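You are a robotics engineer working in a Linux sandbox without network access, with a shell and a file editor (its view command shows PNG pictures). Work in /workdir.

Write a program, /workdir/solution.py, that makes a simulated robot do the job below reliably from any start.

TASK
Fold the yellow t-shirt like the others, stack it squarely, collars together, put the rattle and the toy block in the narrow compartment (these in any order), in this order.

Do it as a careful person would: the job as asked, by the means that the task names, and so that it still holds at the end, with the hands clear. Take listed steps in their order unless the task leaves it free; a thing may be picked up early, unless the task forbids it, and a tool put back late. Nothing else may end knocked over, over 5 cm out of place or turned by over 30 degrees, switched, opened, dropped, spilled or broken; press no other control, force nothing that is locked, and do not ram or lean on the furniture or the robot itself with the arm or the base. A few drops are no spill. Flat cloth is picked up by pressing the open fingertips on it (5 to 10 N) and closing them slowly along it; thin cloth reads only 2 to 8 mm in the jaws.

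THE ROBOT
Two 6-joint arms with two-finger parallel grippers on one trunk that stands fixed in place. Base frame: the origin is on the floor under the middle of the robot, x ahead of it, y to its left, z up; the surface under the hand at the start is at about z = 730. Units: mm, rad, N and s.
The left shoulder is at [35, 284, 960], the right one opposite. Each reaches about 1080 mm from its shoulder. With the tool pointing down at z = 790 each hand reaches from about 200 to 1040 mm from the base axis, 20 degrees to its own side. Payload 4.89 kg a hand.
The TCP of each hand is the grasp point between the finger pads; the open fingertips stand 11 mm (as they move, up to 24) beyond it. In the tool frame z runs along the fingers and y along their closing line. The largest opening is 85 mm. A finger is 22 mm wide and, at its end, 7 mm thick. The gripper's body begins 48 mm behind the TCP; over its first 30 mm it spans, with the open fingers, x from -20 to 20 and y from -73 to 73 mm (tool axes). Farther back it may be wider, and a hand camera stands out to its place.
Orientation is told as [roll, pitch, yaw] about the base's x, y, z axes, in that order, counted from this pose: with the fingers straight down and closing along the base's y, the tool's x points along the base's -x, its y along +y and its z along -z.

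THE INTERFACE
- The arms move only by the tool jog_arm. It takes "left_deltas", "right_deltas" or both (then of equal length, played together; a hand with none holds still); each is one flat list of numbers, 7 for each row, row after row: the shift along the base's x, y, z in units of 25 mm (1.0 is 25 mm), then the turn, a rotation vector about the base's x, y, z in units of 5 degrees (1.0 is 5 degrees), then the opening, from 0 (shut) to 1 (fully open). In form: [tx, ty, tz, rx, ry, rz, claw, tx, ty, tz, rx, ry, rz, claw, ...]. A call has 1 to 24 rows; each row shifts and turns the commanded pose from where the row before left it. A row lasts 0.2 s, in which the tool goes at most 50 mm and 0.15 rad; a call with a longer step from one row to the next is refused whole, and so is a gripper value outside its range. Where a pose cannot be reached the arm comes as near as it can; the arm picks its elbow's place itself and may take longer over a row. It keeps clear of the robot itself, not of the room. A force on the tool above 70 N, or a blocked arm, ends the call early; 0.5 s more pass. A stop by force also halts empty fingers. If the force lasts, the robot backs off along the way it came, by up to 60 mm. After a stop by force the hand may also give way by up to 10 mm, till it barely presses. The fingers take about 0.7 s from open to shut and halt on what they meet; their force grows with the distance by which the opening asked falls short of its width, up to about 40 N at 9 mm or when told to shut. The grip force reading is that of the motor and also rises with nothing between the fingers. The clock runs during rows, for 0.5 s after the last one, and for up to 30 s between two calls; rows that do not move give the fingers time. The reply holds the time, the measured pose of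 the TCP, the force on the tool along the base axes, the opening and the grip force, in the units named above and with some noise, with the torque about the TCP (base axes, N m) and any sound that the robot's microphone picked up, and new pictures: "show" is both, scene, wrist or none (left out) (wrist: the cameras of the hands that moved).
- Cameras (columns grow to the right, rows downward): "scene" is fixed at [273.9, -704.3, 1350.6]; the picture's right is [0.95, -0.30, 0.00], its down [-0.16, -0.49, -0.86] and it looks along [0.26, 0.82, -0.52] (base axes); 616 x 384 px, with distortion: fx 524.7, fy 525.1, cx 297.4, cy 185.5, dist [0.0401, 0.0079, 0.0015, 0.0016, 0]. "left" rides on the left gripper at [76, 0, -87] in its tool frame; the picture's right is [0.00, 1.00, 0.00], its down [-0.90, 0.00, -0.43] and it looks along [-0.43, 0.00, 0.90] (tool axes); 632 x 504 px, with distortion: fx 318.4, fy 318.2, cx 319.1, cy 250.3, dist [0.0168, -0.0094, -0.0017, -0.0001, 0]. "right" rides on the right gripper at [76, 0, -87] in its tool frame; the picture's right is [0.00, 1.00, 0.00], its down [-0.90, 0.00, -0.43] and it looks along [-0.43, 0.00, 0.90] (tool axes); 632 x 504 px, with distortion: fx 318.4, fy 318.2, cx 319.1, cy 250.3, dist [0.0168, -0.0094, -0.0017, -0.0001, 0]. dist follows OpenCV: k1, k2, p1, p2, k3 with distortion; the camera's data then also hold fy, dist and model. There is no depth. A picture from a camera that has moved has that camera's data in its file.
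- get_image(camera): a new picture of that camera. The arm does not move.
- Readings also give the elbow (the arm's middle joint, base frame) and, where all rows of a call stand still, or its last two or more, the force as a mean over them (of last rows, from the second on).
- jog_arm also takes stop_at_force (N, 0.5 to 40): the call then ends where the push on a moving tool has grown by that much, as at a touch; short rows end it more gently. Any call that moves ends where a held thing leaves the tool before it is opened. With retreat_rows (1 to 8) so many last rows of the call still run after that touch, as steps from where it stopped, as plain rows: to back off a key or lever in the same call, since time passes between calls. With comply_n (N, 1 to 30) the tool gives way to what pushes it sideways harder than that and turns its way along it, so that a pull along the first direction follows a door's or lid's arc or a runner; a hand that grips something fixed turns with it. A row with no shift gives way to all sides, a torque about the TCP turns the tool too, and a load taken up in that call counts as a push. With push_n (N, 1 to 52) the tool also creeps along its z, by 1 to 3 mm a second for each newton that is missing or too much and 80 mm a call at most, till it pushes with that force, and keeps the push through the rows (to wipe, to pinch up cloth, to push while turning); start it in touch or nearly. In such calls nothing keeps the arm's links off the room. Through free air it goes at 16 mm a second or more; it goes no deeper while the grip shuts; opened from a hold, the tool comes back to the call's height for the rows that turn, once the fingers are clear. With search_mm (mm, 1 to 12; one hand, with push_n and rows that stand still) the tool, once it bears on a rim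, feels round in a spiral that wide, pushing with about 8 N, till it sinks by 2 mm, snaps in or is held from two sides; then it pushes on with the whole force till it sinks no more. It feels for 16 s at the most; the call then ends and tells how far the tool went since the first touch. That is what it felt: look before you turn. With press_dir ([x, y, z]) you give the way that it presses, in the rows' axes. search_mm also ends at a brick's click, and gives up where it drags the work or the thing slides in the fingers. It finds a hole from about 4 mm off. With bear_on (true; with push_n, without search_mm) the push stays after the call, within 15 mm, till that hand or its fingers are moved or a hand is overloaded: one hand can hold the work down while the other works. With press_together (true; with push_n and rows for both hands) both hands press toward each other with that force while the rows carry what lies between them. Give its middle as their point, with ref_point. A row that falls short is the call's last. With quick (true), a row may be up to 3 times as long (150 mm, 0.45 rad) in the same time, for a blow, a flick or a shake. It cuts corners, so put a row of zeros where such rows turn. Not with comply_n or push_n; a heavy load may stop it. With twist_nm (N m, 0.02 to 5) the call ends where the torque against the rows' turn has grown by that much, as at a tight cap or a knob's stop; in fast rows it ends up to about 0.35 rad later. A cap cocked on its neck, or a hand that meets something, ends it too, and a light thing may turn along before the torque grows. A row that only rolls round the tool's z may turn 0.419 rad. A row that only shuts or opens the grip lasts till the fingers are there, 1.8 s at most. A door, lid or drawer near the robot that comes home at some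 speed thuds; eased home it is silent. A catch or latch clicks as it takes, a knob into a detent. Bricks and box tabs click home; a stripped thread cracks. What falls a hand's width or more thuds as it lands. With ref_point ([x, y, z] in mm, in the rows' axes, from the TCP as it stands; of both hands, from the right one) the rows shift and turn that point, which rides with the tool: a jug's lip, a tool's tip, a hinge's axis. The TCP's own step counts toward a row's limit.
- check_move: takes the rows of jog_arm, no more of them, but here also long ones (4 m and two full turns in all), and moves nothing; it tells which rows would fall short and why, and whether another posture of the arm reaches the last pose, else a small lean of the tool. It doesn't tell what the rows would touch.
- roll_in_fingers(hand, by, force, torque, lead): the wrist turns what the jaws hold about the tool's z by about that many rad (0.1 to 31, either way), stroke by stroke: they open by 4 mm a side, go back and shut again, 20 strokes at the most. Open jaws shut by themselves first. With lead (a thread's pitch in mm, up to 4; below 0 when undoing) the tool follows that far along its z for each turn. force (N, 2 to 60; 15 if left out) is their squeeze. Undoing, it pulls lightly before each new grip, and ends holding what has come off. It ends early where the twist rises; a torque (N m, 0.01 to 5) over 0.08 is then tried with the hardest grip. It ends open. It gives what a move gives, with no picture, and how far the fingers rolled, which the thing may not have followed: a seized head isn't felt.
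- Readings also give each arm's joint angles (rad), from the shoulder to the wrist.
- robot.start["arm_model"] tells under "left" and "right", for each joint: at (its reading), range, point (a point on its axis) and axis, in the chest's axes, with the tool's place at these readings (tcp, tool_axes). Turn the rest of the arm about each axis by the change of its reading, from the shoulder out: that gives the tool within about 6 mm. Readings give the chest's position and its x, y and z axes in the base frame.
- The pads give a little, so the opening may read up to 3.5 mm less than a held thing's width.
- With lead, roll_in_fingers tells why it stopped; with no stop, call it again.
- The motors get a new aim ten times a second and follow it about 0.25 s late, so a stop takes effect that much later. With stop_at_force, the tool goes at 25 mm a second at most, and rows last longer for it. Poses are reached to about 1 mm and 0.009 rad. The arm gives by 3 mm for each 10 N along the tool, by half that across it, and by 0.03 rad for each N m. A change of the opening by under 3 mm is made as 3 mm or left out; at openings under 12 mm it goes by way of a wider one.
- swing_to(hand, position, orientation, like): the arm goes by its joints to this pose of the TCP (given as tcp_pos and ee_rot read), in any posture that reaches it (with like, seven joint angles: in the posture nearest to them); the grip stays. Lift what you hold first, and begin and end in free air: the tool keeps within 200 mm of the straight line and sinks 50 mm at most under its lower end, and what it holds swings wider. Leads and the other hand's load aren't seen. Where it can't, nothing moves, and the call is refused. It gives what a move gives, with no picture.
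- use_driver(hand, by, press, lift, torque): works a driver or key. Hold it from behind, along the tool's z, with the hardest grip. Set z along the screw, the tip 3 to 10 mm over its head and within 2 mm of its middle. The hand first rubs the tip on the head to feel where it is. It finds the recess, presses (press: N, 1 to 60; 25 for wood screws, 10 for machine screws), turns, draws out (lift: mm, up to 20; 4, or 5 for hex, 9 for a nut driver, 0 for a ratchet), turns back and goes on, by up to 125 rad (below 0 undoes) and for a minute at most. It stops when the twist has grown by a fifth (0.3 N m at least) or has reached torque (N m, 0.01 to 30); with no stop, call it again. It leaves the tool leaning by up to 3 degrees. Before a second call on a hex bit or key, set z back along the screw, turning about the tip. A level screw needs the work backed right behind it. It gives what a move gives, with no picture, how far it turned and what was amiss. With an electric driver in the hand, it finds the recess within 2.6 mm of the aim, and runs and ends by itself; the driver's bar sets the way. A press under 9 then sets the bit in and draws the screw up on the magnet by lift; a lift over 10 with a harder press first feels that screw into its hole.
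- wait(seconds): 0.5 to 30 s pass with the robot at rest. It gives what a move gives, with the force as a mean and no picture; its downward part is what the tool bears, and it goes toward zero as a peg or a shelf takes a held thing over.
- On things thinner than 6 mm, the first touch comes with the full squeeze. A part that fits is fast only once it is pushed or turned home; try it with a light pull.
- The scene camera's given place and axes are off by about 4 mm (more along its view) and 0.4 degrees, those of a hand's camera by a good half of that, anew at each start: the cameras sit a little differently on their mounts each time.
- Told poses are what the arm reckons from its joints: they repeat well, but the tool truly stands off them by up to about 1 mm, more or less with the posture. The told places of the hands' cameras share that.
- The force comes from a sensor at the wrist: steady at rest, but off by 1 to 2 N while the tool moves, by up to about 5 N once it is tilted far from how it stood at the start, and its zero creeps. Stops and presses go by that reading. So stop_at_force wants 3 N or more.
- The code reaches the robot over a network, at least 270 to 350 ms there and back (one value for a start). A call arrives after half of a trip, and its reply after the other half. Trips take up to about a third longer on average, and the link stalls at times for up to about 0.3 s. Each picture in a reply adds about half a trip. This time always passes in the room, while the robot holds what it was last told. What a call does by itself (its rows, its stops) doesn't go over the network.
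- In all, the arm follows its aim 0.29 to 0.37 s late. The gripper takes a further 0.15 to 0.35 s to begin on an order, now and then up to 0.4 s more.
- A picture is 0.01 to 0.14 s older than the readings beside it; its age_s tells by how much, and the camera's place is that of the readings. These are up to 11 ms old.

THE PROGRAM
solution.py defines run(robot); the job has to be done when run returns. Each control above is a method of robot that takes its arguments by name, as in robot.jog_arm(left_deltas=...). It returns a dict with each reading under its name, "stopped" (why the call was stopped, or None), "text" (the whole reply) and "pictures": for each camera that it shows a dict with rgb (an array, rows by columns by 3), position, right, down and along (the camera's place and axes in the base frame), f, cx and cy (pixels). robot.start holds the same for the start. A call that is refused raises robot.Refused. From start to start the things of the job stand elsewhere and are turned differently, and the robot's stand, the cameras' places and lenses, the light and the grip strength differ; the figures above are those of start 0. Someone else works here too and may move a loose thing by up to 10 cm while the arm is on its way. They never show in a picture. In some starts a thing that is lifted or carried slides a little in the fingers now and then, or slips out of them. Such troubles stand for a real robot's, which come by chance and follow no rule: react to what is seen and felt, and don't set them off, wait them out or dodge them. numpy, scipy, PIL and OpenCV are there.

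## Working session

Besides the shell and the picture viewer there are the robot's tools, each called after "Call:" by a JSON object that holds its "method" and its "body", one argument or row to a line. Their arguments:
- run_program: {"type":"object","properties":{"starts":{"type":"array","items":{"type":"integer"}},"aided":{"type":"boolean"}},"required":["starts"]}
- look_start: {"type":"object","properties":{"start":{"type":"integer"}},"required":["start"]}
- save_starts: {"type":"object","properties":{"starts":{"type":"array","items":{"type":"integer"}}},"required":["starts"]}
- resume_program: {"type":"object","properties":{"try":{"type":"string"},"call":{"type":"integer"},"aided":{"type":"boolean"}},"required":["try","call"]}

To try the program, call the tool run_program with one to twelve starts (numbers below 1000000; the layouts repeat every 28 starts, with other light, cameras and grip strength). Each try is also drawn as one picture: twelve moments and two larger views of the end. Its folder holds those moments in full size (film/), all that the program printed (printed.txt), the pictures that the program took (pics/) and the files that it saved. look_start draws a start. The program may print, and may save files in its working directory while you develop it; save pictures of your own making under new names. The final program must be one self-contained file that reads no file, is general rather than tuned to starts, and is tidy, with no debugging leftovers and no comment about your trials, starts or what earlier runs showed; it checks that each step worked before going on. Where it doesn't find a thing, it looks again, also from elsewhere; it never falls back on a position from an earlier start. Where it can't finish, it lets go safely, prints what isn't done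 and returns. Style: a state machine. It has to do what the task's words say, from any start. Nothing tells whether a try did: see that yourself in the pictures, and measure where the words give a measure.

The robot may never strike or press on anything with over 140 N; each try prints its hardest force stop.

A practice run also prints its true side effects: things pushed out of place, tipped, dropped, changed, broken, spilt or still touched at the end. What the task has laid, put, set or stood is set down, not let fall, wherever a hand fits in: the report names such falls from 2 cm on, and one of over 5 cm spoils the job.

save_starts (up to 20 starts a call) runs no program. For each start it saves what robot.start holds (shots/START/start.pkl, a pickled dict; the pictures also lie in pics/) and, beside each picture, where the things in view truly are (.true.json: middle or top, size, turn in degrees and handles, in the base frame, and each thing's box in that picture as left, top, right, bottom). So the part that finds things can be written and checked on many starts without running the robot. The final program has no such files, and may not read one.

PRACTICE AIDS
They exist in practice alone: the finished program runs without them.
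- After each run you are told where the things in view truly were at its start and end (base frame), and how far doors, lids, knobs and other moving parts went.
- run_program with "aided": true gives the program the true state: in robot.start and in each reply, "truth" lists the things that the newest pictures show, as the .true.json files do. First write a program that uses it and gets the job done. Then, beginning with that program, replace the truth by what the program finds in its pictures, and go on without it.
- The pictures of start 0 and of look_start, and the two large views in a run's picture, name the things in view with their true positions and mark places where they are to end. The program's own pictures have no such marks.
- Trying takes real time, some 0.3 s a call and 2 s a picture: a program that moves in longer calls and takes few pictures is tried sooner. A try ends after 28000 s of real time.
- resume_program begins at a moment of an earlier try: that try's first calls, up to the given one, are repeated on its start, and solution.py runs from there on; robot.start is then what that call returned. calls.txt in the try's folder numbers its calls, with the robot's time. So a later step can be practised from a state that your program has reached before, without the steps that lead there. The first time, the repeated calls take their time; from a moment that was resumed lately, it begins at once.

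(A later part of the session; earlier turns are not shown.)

```bash
cd /workdir && sed -n 1,420p solution.py
```

```text
"""Folds the yellow t-shirt, stacks it on the pile and puts the two toys into the narrow compartment.

Lengths are in mm and angles in rad, in the base frame. A pose of a hand is the vector
[x, y, z, yaw, lean_x, lean_y]: the lean is the tilt of the fingers from straight down, as a
level vector that points the way they tilt.
"""
import collections
import contextlib
import enum
import itertools
import math

import cv2
import numpy as np
from scipy import ndimage, optimize
from scipy.spatial.transform import Rotation

HANDS = ("left", "right")
OTHER = {"left": "right", "right": "left"}
SIDE = {"left": 1, "right": -1}
TABLE = 730.0
rad = math.radians


class Setback(Exception):
    """A step did not work out; the job goes on from a new look at things."""


class NotFound(Setback):
    """The pictures don't show the thing, so the next look is taken with another camera."""


class Missed(Setback):
    """Nothing was taken hold of, so the same step can be tried again."""


# ---------------------------------------------------------------- plane geometry

def heading(angle):
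    return np.array([math.cos(angle), math.sin(angle)])


def angle_of(vector):
    return math.atan2(vector[1], vector[0])


def wrap(angle, period=2 * math.pi):
    return (angle + period / 2) % period - period / 2


def distance(a, b):
    return math.hypot(a[0] - b[0], a[1] - b[1])


class Frame:
    """A place and a direction on the table: s runs along the direction, t to its left."""

    def __init__(self, x, y, angle):
        self.origin, self.angle = np.array([x, y], float), float(angle)
        self.axes = np.array([heading(angle), heading(angle + math.pi / 2)])

    def at(self, s, t):
        return self.place([s, t])

    def place(self, points):
        return self.origin + np.asarray(points, float) @ self.axes

    def moved(self, shift, turn=0.0):
        return Frame(*(self.origin + shift), self.angle + turn)

    def local(self, points):
        return (np.asarray(points, float) - self.origin) @ self.axes.T


# ---------------------------------------------------------------- model of the arms

SHOULDER = {"left": np.array([60.0, 420.0, 960.0]), "right": np.array([60.0, -420.0, 960.0])}
UPPER_ARM, FOREARM, WRIST_OFFSET, WRIST_LINK, HAND_LENGTH = 425.0, 392.0, 133.0, 100.0, 242.0
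LINK_RADII = np.array([75, 95, 62, 85, 42, 44, 46, 48, 30, 18, 28], float)
CAMERA_OFFSET = np.array([-76.0, 0.0, 87.0])
CAMERA_TILT = rad(25.5)
TRUNK_FRONT = 175.0
LEAST_GAP = 14.0
CRUISE = 860.0
PARKED = {"left": np.array([330.0, 680.0, 1050.0, 0, 0, 0]), "right": np.array([400.0, -420.0, 1030.0, 0, 0, 0])}


def pose_at(point, z, yaw=0.0, lean=(0.0, 0.0)):
    return np.array([point[0], point[1], z, yaw, lean[0], lean[1]], float)


def raised(pose, z):
    return pose_at(pose, z, pose[3], pose[4:])


def turn_of(pose):
    """The matrix that turns the hand from pointing straight down to this pose."""
    c, s = math.cos(pose[3]), math.sin(pose[3])
    lean = cv2.Rodrigues(np.array([pose[5], -pose[4], 0.0]))[0]
    return lean @ np.array([[c, -s, 0], [s, c, 0], [0, 0, 1]])


def backed_off(pose, length):
    return np.r_[pose[:3] + length * turn_of(pose)[:, 2], pose[3:]]


def links(hand, pose, most=811.0):
    """The arm at this pose as segments with LINK_RADII round them; None if it can't get there."""
    turn, base, side = turn_of(pose), SHOULDER[hand], SIDE[hand]
    tcp, up = pose[:3], turn[:, 2]
    wrist = tcp + HAND_LENGTH * up
    radius = distance(wrist, base)
    if radius < 200:
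        return None
    azimuth = angle_of(wrist - base) + side * math.asin(WRIST_OFFSET / radius)
    c, s = math.cos(azimuth), math.sin(azimuth)
    ahead, inward = np.array([c, s, 0]), side * np.array([s, -c, 0])
    link = ahead * up[2] - np.array([0, 0, up @ ahead])
    link /= np.linalg.norm(link)
    knee = wrist - WRIST_LINK * link
    out, height = (knee - base) @ ahead, knee[2] - base[2]
    span = math.hypot(out, height)
    roll = pose[3] - azimuth
    roll += wrap(math.atan2(-link @ turn[:, 1], link @ turn[:, 0]) - roll)
    camera = tcp + turn @ CAMERA_OFFSET
    if not (170 < span < most and out > 110 and abs(roll) < rad(170) and camera[2] > TABLE + 72):
        return None
    rise = math.atan2(height, out) + math.acos((UPPER_ARM ** 2 + span ** 2 - FOREARM ** 2) / (2 * UPPER_ARM * span))
    elbow = base + UPPER_ARM * (math.cos(rise) * ahead + np.array([0, 0, math.sin(rise)]))
    jaws = 35 * turn[:, 1]
    segments = np.array([
        [base - [0, 0, 160], base],
        [base, base + 160 * inward],
        [base + 138 * inward, elbow + 138 * inward],
        [elbow + 20 * inward, elbow + 147 * inward],
        [elbow + 7 * inward, knee - 126 * inward],
        [knee - 146 * inward, knee],
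        [knee - 10 * link, wrist + 10 * link],
        [wrist + 20 * up, tcp + 125 * up],
        [tcp + 75 * up - jaws, tcp + 75 * up + jaws],
        [tcp + 50 * up, tcp - 8 * up],
        [tcp + 120 * up, camera],
    ])
    ends = segments[5:].reshape(-1, 3)
    at_trunk = (ends[:, 0] - np.repeat(LINK_RADII[5:], 2) < TRUNK_FRONT) & (ends[:, 2] < 900)
    return None if at_trunk.any() else segments


def gaps_between(first, second):
    """For each pair of links of two arms, the least distance between their surfaces."""
    shares = np.linspace(0, 1, 9)[:, None]
    points = first[:, None, 0] + shares * (first[:, None, 1] - first[:, None, 0])
    starts, runs = second[:, 0], second[:, 1] - second[:, 0]
    offsets = points[:, :, None] - starts
    along = np.clip((offsets * runs).sum(-1) / (runs * runs).sum(-1), 0, 1)
    return np.linalg.norm(offsets - along[..., None] * runs, axis=-1).min(1) - LINK_RADII[:, None] - LINK_RADII


def crowding(first, second):
    """What it costs to have two arms so close; the hands may come closer than the long links."""
    if first is None or second is None:
        return 0.0
    gaps = gaps_between(first, second)
    return math.inf if gaps.min() < LEAST_GAP else (max(0, 50 - min(gaps[:5].min(), gaps[:, :5].min())) / 12) ** 2


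def clears(arm, room, height):
    """Whether the arm passes over things of this height or keeps away from them."""
    points = arm[:, None, 0] + np.linspace(0, 1, 5)[:, None] * (arm[:, None, 1] - arm[:, None, 0])
    radii = LINK_RADII[:, None]
    return ((points[..., 2] - radii > TABLE + height) | (room(points[..., :2]) > radii + 5)).all()


def leaned_into_reach(hand, pose, most=rad(66)):
    """The pose with the least added lean, out from the shoulder or in to it, that the arm reaches."""
    radius = distance(pose, SHOULDER[hand])
    if radius > 1090:
        return None
    outward = (pose[:2] - SHOULDER[hand][:2]) / radius * (1 if radius > 500 else -1)
    for extra in np.arange(0, most + 1e-6, rad(3)):
        leaned = np.r_[pose[:4], pose[4:] + extra * outward]
        if math.hypot(*leaned[4:]) < rad(68) and links(hand, leaned) is not None:
            return leaned
    return None


def steps_between(start, goal, pace, turn=0.13):
    change = goal - start
    return max(1, math.ceil(np.linalg.norm(change[:3]) / pace), math.ceil(np.linalg.norm(change[3:]) / turn))


def free_route(hand, start, goal, other_pose):
    """Way points from start to goal, over the things on the table and clear of the other arm."""
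    other = links(OTHER[hand], other_pose, 816.9)
    first, last = (leaned_into_reach(hand, raised(pose, max(pose[2], CRUISE))) for pose in (start, goal))
    if first is None or last is None:
        return None
    middle = (first + last) / 2
    inward = pose_at(0.75 * middle[:2] + 0.25 * PARKED[hand][:2], middle[2], middle[3], middle[4:])
    home = pose_at(PARKED[hand], PARKED[hand][2], middle[3])
    ahead = pose_at(SHOULDER[hand][:2] * [1, 0.5] + [480, 0], max(middle[2], 950), middle[3])
    for detour in ([], [inward], [ahead], [home]):
        route = [start, first, *detour, last, goal]
        poses = [pose for a, b in zip(route, route[1:]) for pose in np.linspace(a, b, steps_between(a, b, 50, 0.3) + 1)[1:]]
        least = LEAST_GAP
        here = links(hand, start, 816.9)
        if here is not None and other is not None:
            least = min(least, gaps_between(here, other).min() - 3)
        arms = (links(hand, pose, 816.0) for pose in poses)
        if all(arm is not None and (other is None or gaps_between(arm, other).min() > least) for arm in arms):
            return [b for a, b in zip(route, route[1:]) if np.abs(b - a).max() > 1e-6] or [goal]
    return None


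def viewpoint(hand, point, height):
    """(tilt, pose) from which the hand's camera looks at the point, as nearly from above as it can."""
    azimuth = angle_of(np.asarray(point) - SHOULDER[hand][:2])
    for tilt in np.radians([0, 7, 14, 21, 28, 35, 42, 49]):
        for way in (0.0, azimuth / 2, azimuth):
            pose = pose_at(point - height * math.sin(tilt) * heading(way), TABLE + height * math.cos(tilt),
                           way, (tilt - CAMERA_TILT) * heading(way))
            pose[:3] -= turn_of(pose) @ CAMERA_OFFSET
            if links(hand, pose) is not None:
                return tilt + 0.5 * abs(way), pose
    return None


# ---------------------------------------------------------------- planning what the hands carry

Stop = collections.namedtuple("Stop", "point z turn tilt", defaults=(0.0, (0.0, 0.0)))


class Carry:
    """What one hand is to do: grip at a point, closing along a direction, and go through stops.

    A stop's turn and tilt are counted from the grip. The closing direction may be
    off by slack. At the grip the hand leans only about its closing line, so that both fingers
    touch alike; at the stops it may lean by more_lean to reach them. fits(hand, grip) may rule
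    out a grip.
    """

    def __init__(self, point, closing, stops, slack=0.0, z=TABLE + 31, most_lean=rad(32), more_lean=rad(66), fits=None):
        self.point, self.closing, self.stops, self.fits = np.asarray(point, float), closing, stops, fits
        self.slack, self.z, self.most_lean, self.more_lean = slack, z, most_lean, more_lean

    def ways(self, hand, most=24):
        """The best ways to do it, as (cost, poses); the poses are hover, grip and the stops."""
        offs = [off for off in np.radians([0, 15, -15, 30, -30, 45, -45, 55, -55, 70, -70, 90]) if abs(off) <= self.slack + 1e-6]
        leans = [lean for lean in np.radians([0, 10, -10, 20, -20, 30, -30, 40, -40, 50, -50, 57, -57, 63, -63])
                 if abs(lean) <= self.most_lean]
        azimuth = angle_of(self.point - SHOULDER[hand][:2])
        choices = [(abs(off) / 0.4 + (lean / 0.25) ** 2 + 0.05 * abs(wrap(self.closing + off + flip - azimuth)),
                    azimuth + wrap(self.closing + off + flip - azimuth), lean)
                   for off in offs for flip in (math.pi / 2, -math.pi / 2) for lean in leans]
        found = []
        for cost, yaw, lean in sorted(choices):
            short = 8 * math.tan(lean) * heading(yaw)
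            grip = pose_at(self.point - short, self.z, yaw, lean * heading(yaw))
            if links(hand, grip) is None or (self.fits and not self.fits(hand, grip)):
                continue
            hover = leaned_into_reach(hand, backed_off(grip, 95), rad(12))
            poses = None if hover is None else self.from_grip(hand, grip)
            if poses is not None:
                found.append((cost + poses[0], [hover, grip] + poses[1]))
                if len(found) == most:
                    break
        return sorted(found, key=lambda way: way[0])

    def from_grip(self, hand, grip):
        """(cost, poses) of the stops for a hand that grips in this pose, or None."""
        poses, added = [], 0.0
        for point, z, turn, tilt in (Stop(*stop) for stop in self.stops):
            spin = Frame(0, 0, turn)
            wanted = pose_at(point + spin.place(grip[:2] - self.point), z, grip[3] + turn, spin.place(grip[4:]) + tilt)
            pose = leaned_into_reach(hand, wanted, self.more_lean)
            if pose is None:
                return None
            poses.append(pose)
            added = max(added, distance(pose[4:], wanted[4:]))
        return added / 0.4, poses


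def agree(ways):
    """From each hand's ways, (cost, {hand: poses}) of the best in which the arms stay apart, or None."""
    if len(ways) == 1:
        (hand, options), = ways.items()
        return (options[0][0], {hand: options[0][1]}) if options else None
    arms = {}

    def arms_of(hand, index):
        if (hand, index) not in arms:
            arms[hand, index] = [links(hand, pose, 816.9) for pose in ways[hand][index][1]]
        return arms[hand, index]

    best = math.inf, None
    pairs = itertools.product(enumerate(ways["left"]), enumerate(ways["right"]))
    for (i, left), (j, right) in sorted(pairs, key=lambda pair: pair[0][1][0] + pair[1][1][0]):
        if left[0] + right[0] >= best[0]:
            break
        cost = left[0] + right[0] + max(map(crowding, arms_of("left", i), arms_of("right", j)))
        if cost < best[0]:
            best = cost, {"left": left[1], "right": right[1]}
    return best if best[1] else None


def ranked_plans(alternatives):
    """The plans for those alternatives that have one, cheapest first. An alternative is a dict of hand: Carry."""
    plans = [agree({hand: carry.ways(hand) for hand, carry in carries.items()}) for carries in alternatives]
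    return sorted((plan for plan in plans if plan), key=lambda plan: plan[0])


def best_plan(alternatives):
    return next(iter(ranked_plans(alternatives)), None)


# ---------------------------------------------------------------- driving the arms

class Arms:
    """Moves the hands through poses and keeps the newest readings."""

    def __init__(self, robot):
        self.robot, self.reading = robot, robot.start
        self.opening = {hand: min(1.0, self.width(hand) / 84) if self.width(hand) > 10 else 0.0 for hand in HANDS}
        self.empty_width = dict.fromkeys(HANDS, 0.4)
        self.doubted_camera = None

    def width(self, hand):
        return self.reading[f"{hand}_gripper_width"]

    def holds(self, hand):
        return self.opening[hand] == 0 and self.width(hand) > self.empty_width[hand] + 0.55

    def measure_empty_width(self):
        self.set_jaws(HANDS, [0.0] * 3)
        self.empty_width = {hand: self.width(hand) for hand in HANDS}
        self.set_jaws(HANDS, [1.0])

    def pose(self, hand):
        turn = Rotation.from_euler("xyz", self.reading[f"{hand}_ee_rot"]).as_matrix()
        level = -turn[:2, 2]
        size = np.linalg.norm(level)
        lean = level * math.atan2(size, turn[2, 2]) / max(size, 1e-9)
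        yaw = angle_of((turn_of(np.r_[0, 0, 0, 0, lean]).T @ turn)[:2, 0])
        joints = self.reading[f"{hand}_joint angles"]
        rough = SIDE[hand] * (joints[6] - joints[0])
        return np.r_[self.reading[f"{hand}_tcp_pos"], rough + wrap(yaw - rough), lean]

    def jog(self, rows, **options):
        """Plays the rows. Returns True if a touch that was asked for ended them."""
        count = len(next(iter(rows.values())))
        for first in range(0, count, 24):
            deltas = {f"{hand}_deltas": np.ravel(some[first:first + 24]).tolist() for hand, some in rows.items()}
            try:
                self.reading = self.robot.jog_arm(**deltas, **options)
            except self.robot.Refused as refusal:
                raise Setback(f"a move was refused: {refusal}") from refusal
            if self.reading["stopped"]:
                if "stop_at_force" in options:
                    return True
                raise Setback(f"a move was stopped: {self.reading['stopped']}")
        return False

    def follow(self, paths, pace=45.0, rest=0, **options):
        """Takes the hands together through their lists of poses, at most pace mm a row."""
        here = {hand: self.pose(hand) for hand in paths}
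        rows = {hand: [] for hand in paths}
        for goals in zip(*paths.values()):
            count = max(steps_between(here[hand], goal, pace) for hand, goal in zip(paths, goals))
            for hand, goal in zip(paths, goals):
                for pose in np.linspace(here[hand], goal, count + 1)[1:]:
                    turn = Rotation.from_matrix(turn_of(pose) @ turn_of(here[hand]).T).as_rotvec()
                    rows[hand].append([*(pose[:3] - here[hand][:3]) / 25, *turn / rad(5), self.opening[hand]])
                    here[hand] = pose
        for hand in paths:
            rows[hand] += [[0] * 6 + [self.opening[hand]]] * rest
        touched = self.jog(rows, **options)
        if not touched and any(np.linalg.norm(self.pose(hand)[:3] - here[hand][:3]) > 15 for hand in paths):
            raise Setback("a hand fell short of its aim")
        return touched

    def set_jaws(self, hands, openings, **options):
        for hand in hands:
            self.opening[hand] = openings[-1]
        self.jog({hand: [[0] * 6 + [opening] for opening in openings] for hand in hands}, **options)

    def routes_to(self, goals, parked=False):
        """[(hand, way points)] in an order that works, from where the hands are or with the free ones parked."""
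        for order in itertools.permutations(goals):
            here = {hand: PARKED[hand] if parked and not self.holds(hand) else self.pose(hand) for hand in HANDS}
            routes = []
            for hand in order:
                routes.append((hand, free_route(hand, here[hand], goals[hand], here[OTHER[hand]])))
                here[hand] = goals[hand]
            if all(route for _, route in routes):
                return routes
        return None

    def travel(self, goals, opening=None):
        """Brings the hands, one after the other, through free air to their goals; an idle hand is parked."""
        self.park([hand for hand in HANDS if hand not in goals and not self.holds(hand)])
        routes = self.routes_to(goals)
        if routes is None:
            self.park([hand for hand in HANDS if not self.holds(hand)])
            routes = self.routes_to(goals)
        if routes is None:
            raise Setback("there is no free way for a hand")
        for hand, route in routes:
            if opening is not None:
                self.opening[hand] = opening
            self.follow({hand: route})

    def park(self, hands):
        """Takes these hands out of the way, and with them another free hand that bars their way."""
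        for group in (hands, [hand for hand in HANDS if hand in hands or not self.holds(hand)]):
            away = [hand for hand in group if np.abs((self.pose(hand) - PARKED[hand]) * [1, 1, 1, 50, 50, 50]).max() > 10]
            routes = self.routes_to({hand: PARKED[hand] for hand in away})
            if routes is not None:
                for hand, route in routes:
                    self.follow({hand: route})
                return
```

```bash
cd /workdir && sed -n 420,830p solution.py
```

```text
                return

    def picture(self, hand):
        """A picture from the hand's camera; its fingers must be wide open."""
        if self.width(hand) < 82:
            self.set_jaws([hand], [1.0, 1.0])
        return self.robot.get_image(camera=hand)["pictures"][hand]

    def look(self, point, height=440.0):
        """A picture of the point, taken by the free hand that sees it best, unless its camera is in doubt."""
        views = {hand: viewpoint(hand, np.asarray(point, float), height) for hand in HANDS if not self.holds(hand)}
        costs = {hand: view[0] + abs(distance(point, SHOULDER[hand]) - 550) / 2000 + 0.6 * (hand == self.doubted_camera)
                 for hand, view in views.items() if view}
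        if not costs:
            raise Setback("no camera can be brought to the place")
        hand = min(costs, key=costs.get)
        self.travel({hand: views[hand][1]}, opening=1.0)
        return self.picture(hand)

    def pinch(self, plan, opening=0.35, force=6):
        """Presses the fingertips on the cloth at the plan's grips and closes them along it."""
        try:
            self.travel({hand: poses[0] for hand, poses in plan.items()}, opening)
            self.follow({hand: [poses[1]] for hand, poses in plan.items()}, pace=35)
        except Setback as setback:
            raise Missed(str(setback)) from setback
        try:
            self.set_jaws(plan, [opening, opening, opening / 2, 0.0], push_n=force)
        except Setback:
            self.set_jaws(plan, [0.0])
        if not all(self.holds(hand) for hand in plan):
            self.let_go(list(plan))
            raise Missed("the cloth was missed")

    def carry(self, paths, pace=35.0, rest=0):
        self.follow(paths, pace, rest)
        if not all(self.holds(hand) for hand in paths):
            raise Setback("what was carried has slipped from the fingers")

    def let_go(self, hands, opening=0.42):
        """Opens the fingers and draws them up and away."""
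        self.set_jaws(hands, [opening] * 3)
        self.lift_off(hands)

    def lift_off(self, hands):
        above = {hand: self.pose(hand) for hand in hands}
        for hand, pose in above.items():
            higher = leaned_into_reach(hand, raised(backed_off(pose, 40), pose[2] + 70))
            above[hand] = [backed_off(pose, 70) if higher is None else higher]
        self.follow(above, pace=35)


# ---------------------------------------------------------------- seeing

FINGER_IN_PICTURE = np.array([(-330, 138), (-270, 136), (-217, 114), (-178, 61), (-136, 39), (-105, 41),
                              (-101, 96), (-143, 185), (-132, 215), (-84, 196), (0, 196), (0, 300), (-330, 300)])
TABLE_TINT = np.log([0.79, 1.0, 1.25])


def disc(size):
    return cv2.getStructuringElement(cv2.MORPH_ELLIPSE, (int(size) | 1, int(size) | 1))


def opened(mask, size):
    return cv2.morphologyEx(mask.astype(np.uint8), cv2.MORPH_OPEN, disc(size)).astype(bool)


def closed(mask, size):
    return cv2.morphologyEx(mask.astype(np.uint8), cv2.MORPH_CLOSE, disc(size)).astype(bool)


def grown(mask, size):
    return cv2.dilate(mask.astype(np.uint8), disc(size)).astype(bool)


def part_with_most(mask, weight):
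    """The connected part of the mask that holds the most weight."""
    labels, count = ndimage.label(mask)
    if count == 0 or not (mask * weight).any():
        return np.zeros_like(mask)
    return labels == 1 + np.argmax(ndimage.sum(weight, labels, range(1, count + 1)))


class Grid:
    """Square cells on a level plane; arrays over it are indexed [y, x]."""

    def __init__(self, centre, half, cell):
        self.cell, self.corner = cell, np.asarray(centre, float) - half
        columns, rows = (2 * np.broadcast_to(half, 2) / cell).astype(int)
        self.points = self.corner + cell * np.stack(np.meshgrid(np.arange(columns), np.arange(rows)), -1)

    def index(self, points):
        return (np.asarray(points) - self.corner) / self.cell

    def sample(self, field, points):
        index = self.index(points)
        return ndimage.map_coordinates(field, [index[..., 1].ravel(), index[..., 0].ravel()], order=1,
                                       mode="nearest").reshape(index.shape[:-1])

    def drawn(self, polygons):
        mask = np.zeros(self.points.shape[:2], np.uint8)
        for polygon in polygons:
            cv2.fillConvexPoly(mask, cv2.convexHull(np.round(16 * self.index(polygon)).astype(np.int32)), 1, shift=4)
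        return mask.astype(bool)


def balanced(rgb):
    """The picture, smoothed and with its colour cast taken out; the blue table top serves as the reference."""
    rgb = cv2.GaussianBlur(rgb.astype(np.float32), (0, 0), 0.8)
    samples = rgb[::4, ::4].reshape(-1, 3) + 1
    tints = np.log(samples / samples[:, 1:2])
    table = (tints[:, 0] < -0.06) & (tints[:, 2] > 0.07) & (samples[:, 2] > 55) & (samples[:, 2] < 235)
    if table.mean() < 0.08:
        return rgb
    gains = np.exp(0.75 * (TABLE_TINT - np.median(tints[table], 0))).astype(np.float32)
    return np.minimum(rgb * (1 + (gains - 1) * (1 - (rgb / 255) ** 8)), 255)


class TopView:
    """A hand camera's picture, laid on a grid at height z and sorted by colour."""

    def __init__(self, picture, grid, z=TABLE):
        self.grid, self.z, self.eye = grid, z, np.asarray(picture["position"], float)
        rays = np.dstack([grid.points, np.full(grid.points.shape[:2], z)]) - self.eye
        depth = np.maximum(rays @ picture["along"], 1e-3)
        x, y = np.clip(rays @ picture["right"] / depth, -1.4, 1.4), np.clip(rays @ picture["down"] / depth, -1.4, 1.4)
        k1, k2, p1, p2, k3 = picture.get("dist", np.zeros(5))
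        r2 = x * x + y * y
        radial = 1 + r2 * (k1 + r2 * (k2 + r2 * k3))
        u = picture["cx"] + picture["f"] * (x * radial + 2 * p1 * x * y + p2 * (r2 + 2 * x * x))
        v = picture["cy"] + picture.get("fy", picture["f"]) * (y * radial + p1 * (r2 + 2 * y * y) + 2 * p2 * x * y)
        u, v = u.astype(np.float32), v.astype(np.float32)
        free = np.ones(picture["rgb"].shape[:2], np.uint8)
        for mirror in (1, -1):
            finger = FINGER_IN_PICTURE * [mirror, 1] + [picture["cx"], picture["cy"]]
            cv2.fillPoly(free, [finger.astype(np.int32)], 0)
        self.seen = cv2.remap(cv2.erode(free, disc(7), borderValue=0), u, v, cv2.INTER_NEAREST).astype(bool)
        self.rgb = cv2.remap(balanced(picture["rgb"]), u, v, cv2.INTER_LINEAR)
        self.bright = self.rgb.max(2) + 1
        self.red = (self.rgb[..., 0] - self.rgb[..., 1]) / self.bright
        self.green = (self.rgb[..., 1] - self.rgb[..., 2]) / self.bright

    def table(self):
        return self.seen & (self.red < -0.02) & (self.green < -0.02) & (self.red + self.green < -0.09)

    def clear_table(self):
        """The table without the doubtful shades of blue, which a window or the robot may have too."""
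        table, blue = self.table(), -self.red - self.green
        if not table.any():
            return table
        return table & (blue > 0.6 * np.median(blue[table])) & (self.bright > 0.45 * np.median(self.bright[table]))

    def wood(self):
        return self.seen & (self.red > 0.05) & (self.green > 0.55 * self.red) & (self.red + self.green > 0.17)

    def pink(self):
        burnt = (self.rgb[..., 0] > 240) & (self.red > -0.004) & (np.abs(self.green - 0.01) < 0.05)
        return self.seen & (burnt | (self.red > 0.05) & (self.green < 0.4 * self.red) & (self.green > -0.7 * self.red))

    def leaf(self):
        return self.seen & (self.red < -0.07) & (self.green > 0.08)

    def flower(self):
        """The green leaf and the orange heart of the print."""
        heart = self.seen & (self.red > 0.26) & (self.green > 0.2) & (self.bright > 70)
        return self.leaf() | opened(heart, 9 / self.grid.cell)

    def shirt(self):
        """The yellow cloth, with its print and the places where the light burns it white."""
        yellow = self.seen & (self.green > 1.75 * self.red + 0.04) & (self.red > -0.06) & (self.green > 0.05)
        core = yellow & (self.green > 0.2) & (self.green > 2.3 * self.red)
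        burnt = self.seen & (self.rgb[..., :2].min(2) > 225) & (self.red + self.green > -0.04) & (self.red < 0.05)
        mask = opened(closed(yellow | burnt, 5 / self.grid.cell), 5 / self.grid.cell)
        mask = part_with_most(mask, core)
        in_shade = closed(mask, 36 / self.grid.cell) & self.seen & (self.green > 0.15) & (self.red > -0.06)
        mask = ndimage.binary_fill_holes(opened(mask | in_shade, 5 / self.grid.cell))
        return mask & ((mask & core).sum() * self.grid.cell ** 2 > 1500)

    def silhouette(self, solids):
        """Where convex solids, each a set of points in space, cover the grid as the camera sees them."""
        return self.grid.drawn([self.eye[:2] + (points[:, :2] - self.eye[:2]) * (self.eye[2] - self.z) /
                                (self.eye[2] - points[:, 2:]) for points in solids])

    def fit(self, mask, solids, guesses):
        """(score up to 1, Frame) of the model whose silhouette matches the mask best."""
        sign = np.where(mask, 1, -1) * self.seen

        def score(place):
            frame = Frame(*place)
            inside = self.silhouette([np.c_[frame.place(points[:, :2]), points[:, 2]] for points in solids])
            rim = grown(inside, 17 / self.grid.cell) & ~inside
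            return (sign[inside].sum() - 2 * (mask & rim).sum()) / max(inside.sum(), 1)

        best, place = max(((score(guess), tuple(guess)) for guess in guesses))
        size = max(np.abs(points[:, :2]).max() for points in solids)
        for step in (8, 4, 2, 1, 0.5):
            moves = np.vstack([np.eye(3), -np.eye(3)]) * [step, step, step / size]
            for _ in range(12):
                better, there = max((score(place + move), tuple(place + move)) for move in moves)
                if better <= best:
                    break
                best, place = better, there
        return best, Frame(*place)


def box(length, width, bottom, top):
    return np.array(list(itertools.product((-length / 2, length / 2), (-width / 2, width / 2), (bottom, top))))


def egg(s, z, length, radius):
    return np.array([[s + length * math.cos(a), radius * math.sin(a) * math.cos(b), z + radius * math.sin(a) * math.sin(b)]
                     for a in np.linspace(0, math.pi, 7) for b in np.linspace(0, 2 * math.pi, 10, endpoint=False)])


# The tray's frame points the way the collars do; the narrow compartment lies at one of its ends.
TRAY = [box(240, 320, TABLE, TABLE + 26)]
TRAY_FLOOR = TABLE + 5
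COMPARTMENT_OFFSET = 109.0
PILE_LENGTH, PILE_WIDTH, PILE_TOP = 178.0, 163.0, TABLE + 45
TOY_SOLIDS = {
    "toy block": [box(40, 40, TABLE, TABLE + 40)],
    "rattle": [egg(30, TABLE + 18.5, 21, 18.5), egg(-42, TABLE + 12, 10, 12),
               np.vstack([egg(10, TABLE + 17, 1, 6.5), egg(-36, TABLE + 13, 1, 6.5)])],
}


def footprint(name, toy):
    return toy.place(np.vstack(TOY_SOLIDS[name])[:, :2])


def pink_shirt(view):
    pink = opened(view.pink(), 7 / view.grid.cell)
    shirt = part_with_most(pink, np.maximum(view.red - 0.06, 0) * view.bright * (view.bright > 50))
    return ndimage.binary_fill_holes(closed(shirt, 15 / view.grid.cell))


def glimpse_pile(picture):
    """The middle of what the picture shows of the pile, or None."""
    view = TopView(picture, Grid((750, 50), (450, 600), 3.0), PILE_TOP - 6)
    mask = pink_shirt(view)
    beside_wood = (grown(mask, 21) & opened(view.wood(), 3)).sum() > 60
    return view.grid.points[mask].mean(0) if mask.sum() > 300 and beside_wood else None


def find_pile(picture, near):
    """The frame of the top shirt of the pile, pointing to its collar; None if it isn't wholly in view."""
    view = TopView(picture, Grid(near, 170, 1.0), PILE_TOP - 6)
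    mask = pink_shirt(view)
    if not 17000 < mask.sum() < 34000 or (grown(mask, 7) & ~view.seen).any():
        return None
    points = view.grid.points[mask]
    centre, _, angle = cv2.minAreaRect(points.astype(np.float32))
    inner = ~grown(~mask, 25)
    stem, blossom = inner & view.leaf(), inner & view.flower() & ~view.leaf()
    way = 0.0
    if stem.any() and blossom.any():
        way = angle_of(view.grid.points[blossom].mean(0) - view.grid.points[stem].mean(0))
    frame = Frame(*centre, way + wrap(rad(angle) - way, math.pi / 2))
    for _ in range(2):
        local = frame.local(points)
        stations = np.arange(-45, 46, 5)
        middles = [np.mean(np.percentile(local[np.abs(local[:, 0] - s) < 2.5, 1], [0, 100])) for s in stations]
        slope, shift = np.polyfit(stations, middles, 1)
        frame = Frame(*frame.at(np.mean(np.percentile(local[:, 0], [0.2, 99.8])), shift), frame.angle + slope)
    return frame


def find_tray(picture, guesses, stacked):
    """The frame of the tray near one of the guessed frames, or None. stacked: the shirt lies in it."""
    view = TopView(picture, Grid(guesses[0].origin, 340, 2.0))
    mask = opened(view.wood() | view.pink(), 3)
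    mask = mask | view.shirt() if stacked else mask & ~view.shirt()
    score, frame = view.fit(ndimage.binary_fill_holes(closed(mask, 11)), TRAY, [[*guess.origin, guess.angle] for guess in guesses])
    return frame if score > 0.6 else None


def find_toys_in(picture, compartment):
    """{name: place along the compartment} of the toys in it: the pale block, and the rattle by its green band."""
    view = TopView(picture, Grid(compartment.origin, 140, 1.0), TRAY_FLOOR + 28)
    local = compartment.local(view.grid.points)
    inside, warm = view.seen & (np.abs(local) < (108, 38)).all(-1), view.red + view.green
    pale = inside & (warm < 0.62 * np.median(warm[inside])) & (view.bright > 1.15 * np.median(view.bright[inside]))
    block = opened(closed(pale & (view.red > -0.02), 13), 21)
    band = opened(inside & (view.red < 0.2 * np.median(view.red[inside])) & (view.green > -0.1) & ~grown(block, 9), 5)
    return {name: local[mask][:, 0].mean() for name, mask, least in (("toy block", block, 600), ("rattle", band, 110))
            if mask.sum() > least}


def find_toys(picture, near, half, allowed, wholly=True):
    """{name: (score, Frame)} of the toys that lie (wholly) in view, where allowed(points) is true."""
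    wide = TopView(picture, Grid(near, half, 2.0), TABLE + 15)
    things = opened(closed(wide.seen & ~wide.table(), 3), 3) & allowed(wide.grid.points)
    labels, count = ndimage.label(things)
    found = {}
    for blob in (labels == label for label in range(1, count + 1)):
        warm = (wide.red + wide.green)[blob].mean()
        if not 1100 < blob.sum() * 4 < 6000 or warm < 0.05 or (wholly and (grown(blob, 3) & ~wide.seen).any()):
            continue
        centre = wide.grid.points[blob].mean(0)
        view = TopView(picture, Grid(centre, 90, 1.0), TABLE + 15)
        mask = closed(view.seen & ~view.table() & (view.red + view.green > -0.12), 3) & allowed(view.grid.points)
        mask &= wide.grid.sample(grown(blob, 5).astype(float), view.grid.points) > 0.5
        shapes = (("toy block", mask, math.pi / 2), ("rattle", closed(mask & (view.green > 0.02), 3), 2 * math.pi))
        fits = [(*view.fit(ndimage.binary_fill_holes(shape), TOY_SOLIDS[name], [[*centre, a] for a in np.arange(0, period, 0.26)]), name)
                for name, shape, period in shapes]
        score, frame, name = max(fits, key=lambda fit: fit[0])
        if score > max(0.48, found.get(name, (0,))[0]):
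            found[name] = score, frame
    return found


class TableMap:
    """What is known of the table: its edges and the room between the things that stay on it."""

    def __init__(self):
        self.grid = Grid((700, 200), (600, 950), 4.0)
        self.bare, self.top, self.cloth, self.taken = (np.zeros(self.grid.points.shape[:2], bool) for _ in range(4))
        self.front = self.back = self.right = self.tall = None

    def add(self, picture):
        view = TopView(picture, self.grid)
        self.bare |= opened(view.table(), 3)
        self.top |= opened(view.clear_table(), 5)
        self.cloth |= view.shirt()

    def find_edges(self, tray):
        """Finds the front and the back edge. Nothing is put down to the right of the tray."""
        self.right = tray.place(TRAY[0][:, :2])[:, 1].min()
        top = part_with_most(self.top, self.top) & (self.grid.points[..., 1] > self.right)
        xs = np.where(top, self.grid.points[..., 0], np.nan)[top.sum(1) > 40]
        if len(xs) < 50:
            raise NotFound("the table isn't seen")
        self.front, self.back = np.percentile(np.nanmin(xs, 1), 25), np.percentile(np.nanmax(xs, 1), 85) + 15

    def inside(self, points):
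        """How far the points lie inside the table's edges."""
        x, y = np.moveaxis(np.asarray(points), -1, 0)
        return np.minimum.reduce([x - self.front, self.back - x, y - self.right])

    def under(self, *trays):
        """The cells that a tray covers on its way between these frames."""
        return self.grid.drawn([np.vstack([tray.place(TRAY[0][:, :2]) for tray in trays])])

    def settle(self, tray, toys):
        """Marks the cells of the things that stay; those at the back of the table count as tall."""
        free = self.bare | grown(self.cloth | self.under(tray), 13) | (self.inside(self.grid.points) < 10)
        for frame in toys:
            free |= np.linalg.norm(self.grid.points - frame.origin, axis=-1) < 75
        self.taken = ~closed(free, 7)
        self.tall = self.room(self.taken & (self.grid.points[..., 0] > self.front + 470))

    def room(self, cells):
        """A function that tells how far points are from the nearest of these cells."""
        field = self.grid.cell * ndimage.distance_transform_edt(~cells) if cells.any() else np.full(cells.shape, 1e4)
        return lambda points: self.grid.sample(field, points)


# ---------------------------------------------------------------- the shirt's shape

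def traced(corners, step):
    """Points at even steps along the line through the corners."""
    run = np.r_[0, np.cumsum(np.linalg.norm(np.diff(corners, axis=0), axis=1))]
    stations = np.linspace(0, run[-1], max(2, round(run[-1] / step) + 1))
    return np.c_[np.interp(stations, run, corners[:, 0]), np.interp(stations, run, corners[:, 1])]


def mirrored(half):
    return np.vstack([half[::-1] * [1, -1], half])


def depth_field(grid, mask):
    """How far each cell lies inside the mask; below 0 outside."""
    return grid.cell * (ndimage.distance_transform_edt(mask) - ndimage.distance_transform_edt(~mask) + 0.5 - mask)


# In the shirt's frame s runs from the tips of the collar to the hem.
LENGTH, HALF_WIDTH = 346.0, 126.0
SLEEVE_TIP = (92.0, 205.0)
HALF_PATTERN = np.array([(10, 0), (8, 22), (0, 44), (12, 50), (40, 110), SLEEVE_TIP, (160, 164), (149, 130),
                         (LENGTH, HALF_WIDTH), (LENGTH, 0)])
PATTERN = mirrored(HALF_PATTERN)
SHOULDER_LINE = traced(mirrored(np.vstack([HALF_PATTERN[:5], (51, 130)])), 5)
BODY_LINE = traced(np.array([(190, -129), (LENGTH, -HALF_WIDTH), (LENGTH, HALF_WIDTH), (190, 129)]), 10)
PATTERN_GRID = Grid((170, 0), 500, 2.0)
PATTERN_DEPTH = depth_field(PATTERN_GRID, cv2.fillPoly(np.zeros((500, 500), np.uint8),
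                                                       [PATTERN_GRID.index(PATTERN).round().astype(np.int32)], 1) > 0)


class Outline:
    """The shirt as it is seen from above."""

    def __init__(self, grid, mask, flower):
        self.grid, self.mask = grid, mask
        self.points, self.flower = grid.points[mask], grid.points[mask & flower]
        self.centre, self.area = self.points.mean(0), mask.sum() * grid.cell ** 2
        self.depth = depth_field(grid, mask)
        contours = cv2.findContours(mask.astype(np.uint8), cv2.RETR_EXTERNAL, cv2.CHAIN_APPROX_NONE)[0]
        rim = ndimage.gaussian_filter1d(max(contours, key=len)[:, 0].astype(float), 1.0, axis=0, mode="wrap")
        self.rim = traced(grid.corner + grid.cell * np.vstack([rim, rim[:1]]), 2.0)[:-1]

    def depth_at(self, points):
        return self.grid.sample(self.depth, points)

    def inward(self, span):
        """At each point of the rim, the direction that halves its corner, with arms of this span."""
        chord = np.roll(self.rim, -round(span / 2), 0) - np.roll(self.rim, round(span / 2), 0)
        return np.arctan2(-chord[:, 0], chord[:, 1])

    def corners(self):
        """(tip, inward direction, how far it sticks out: 0 to 1) of the outline's points."""
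        def bare_share(radius):
```

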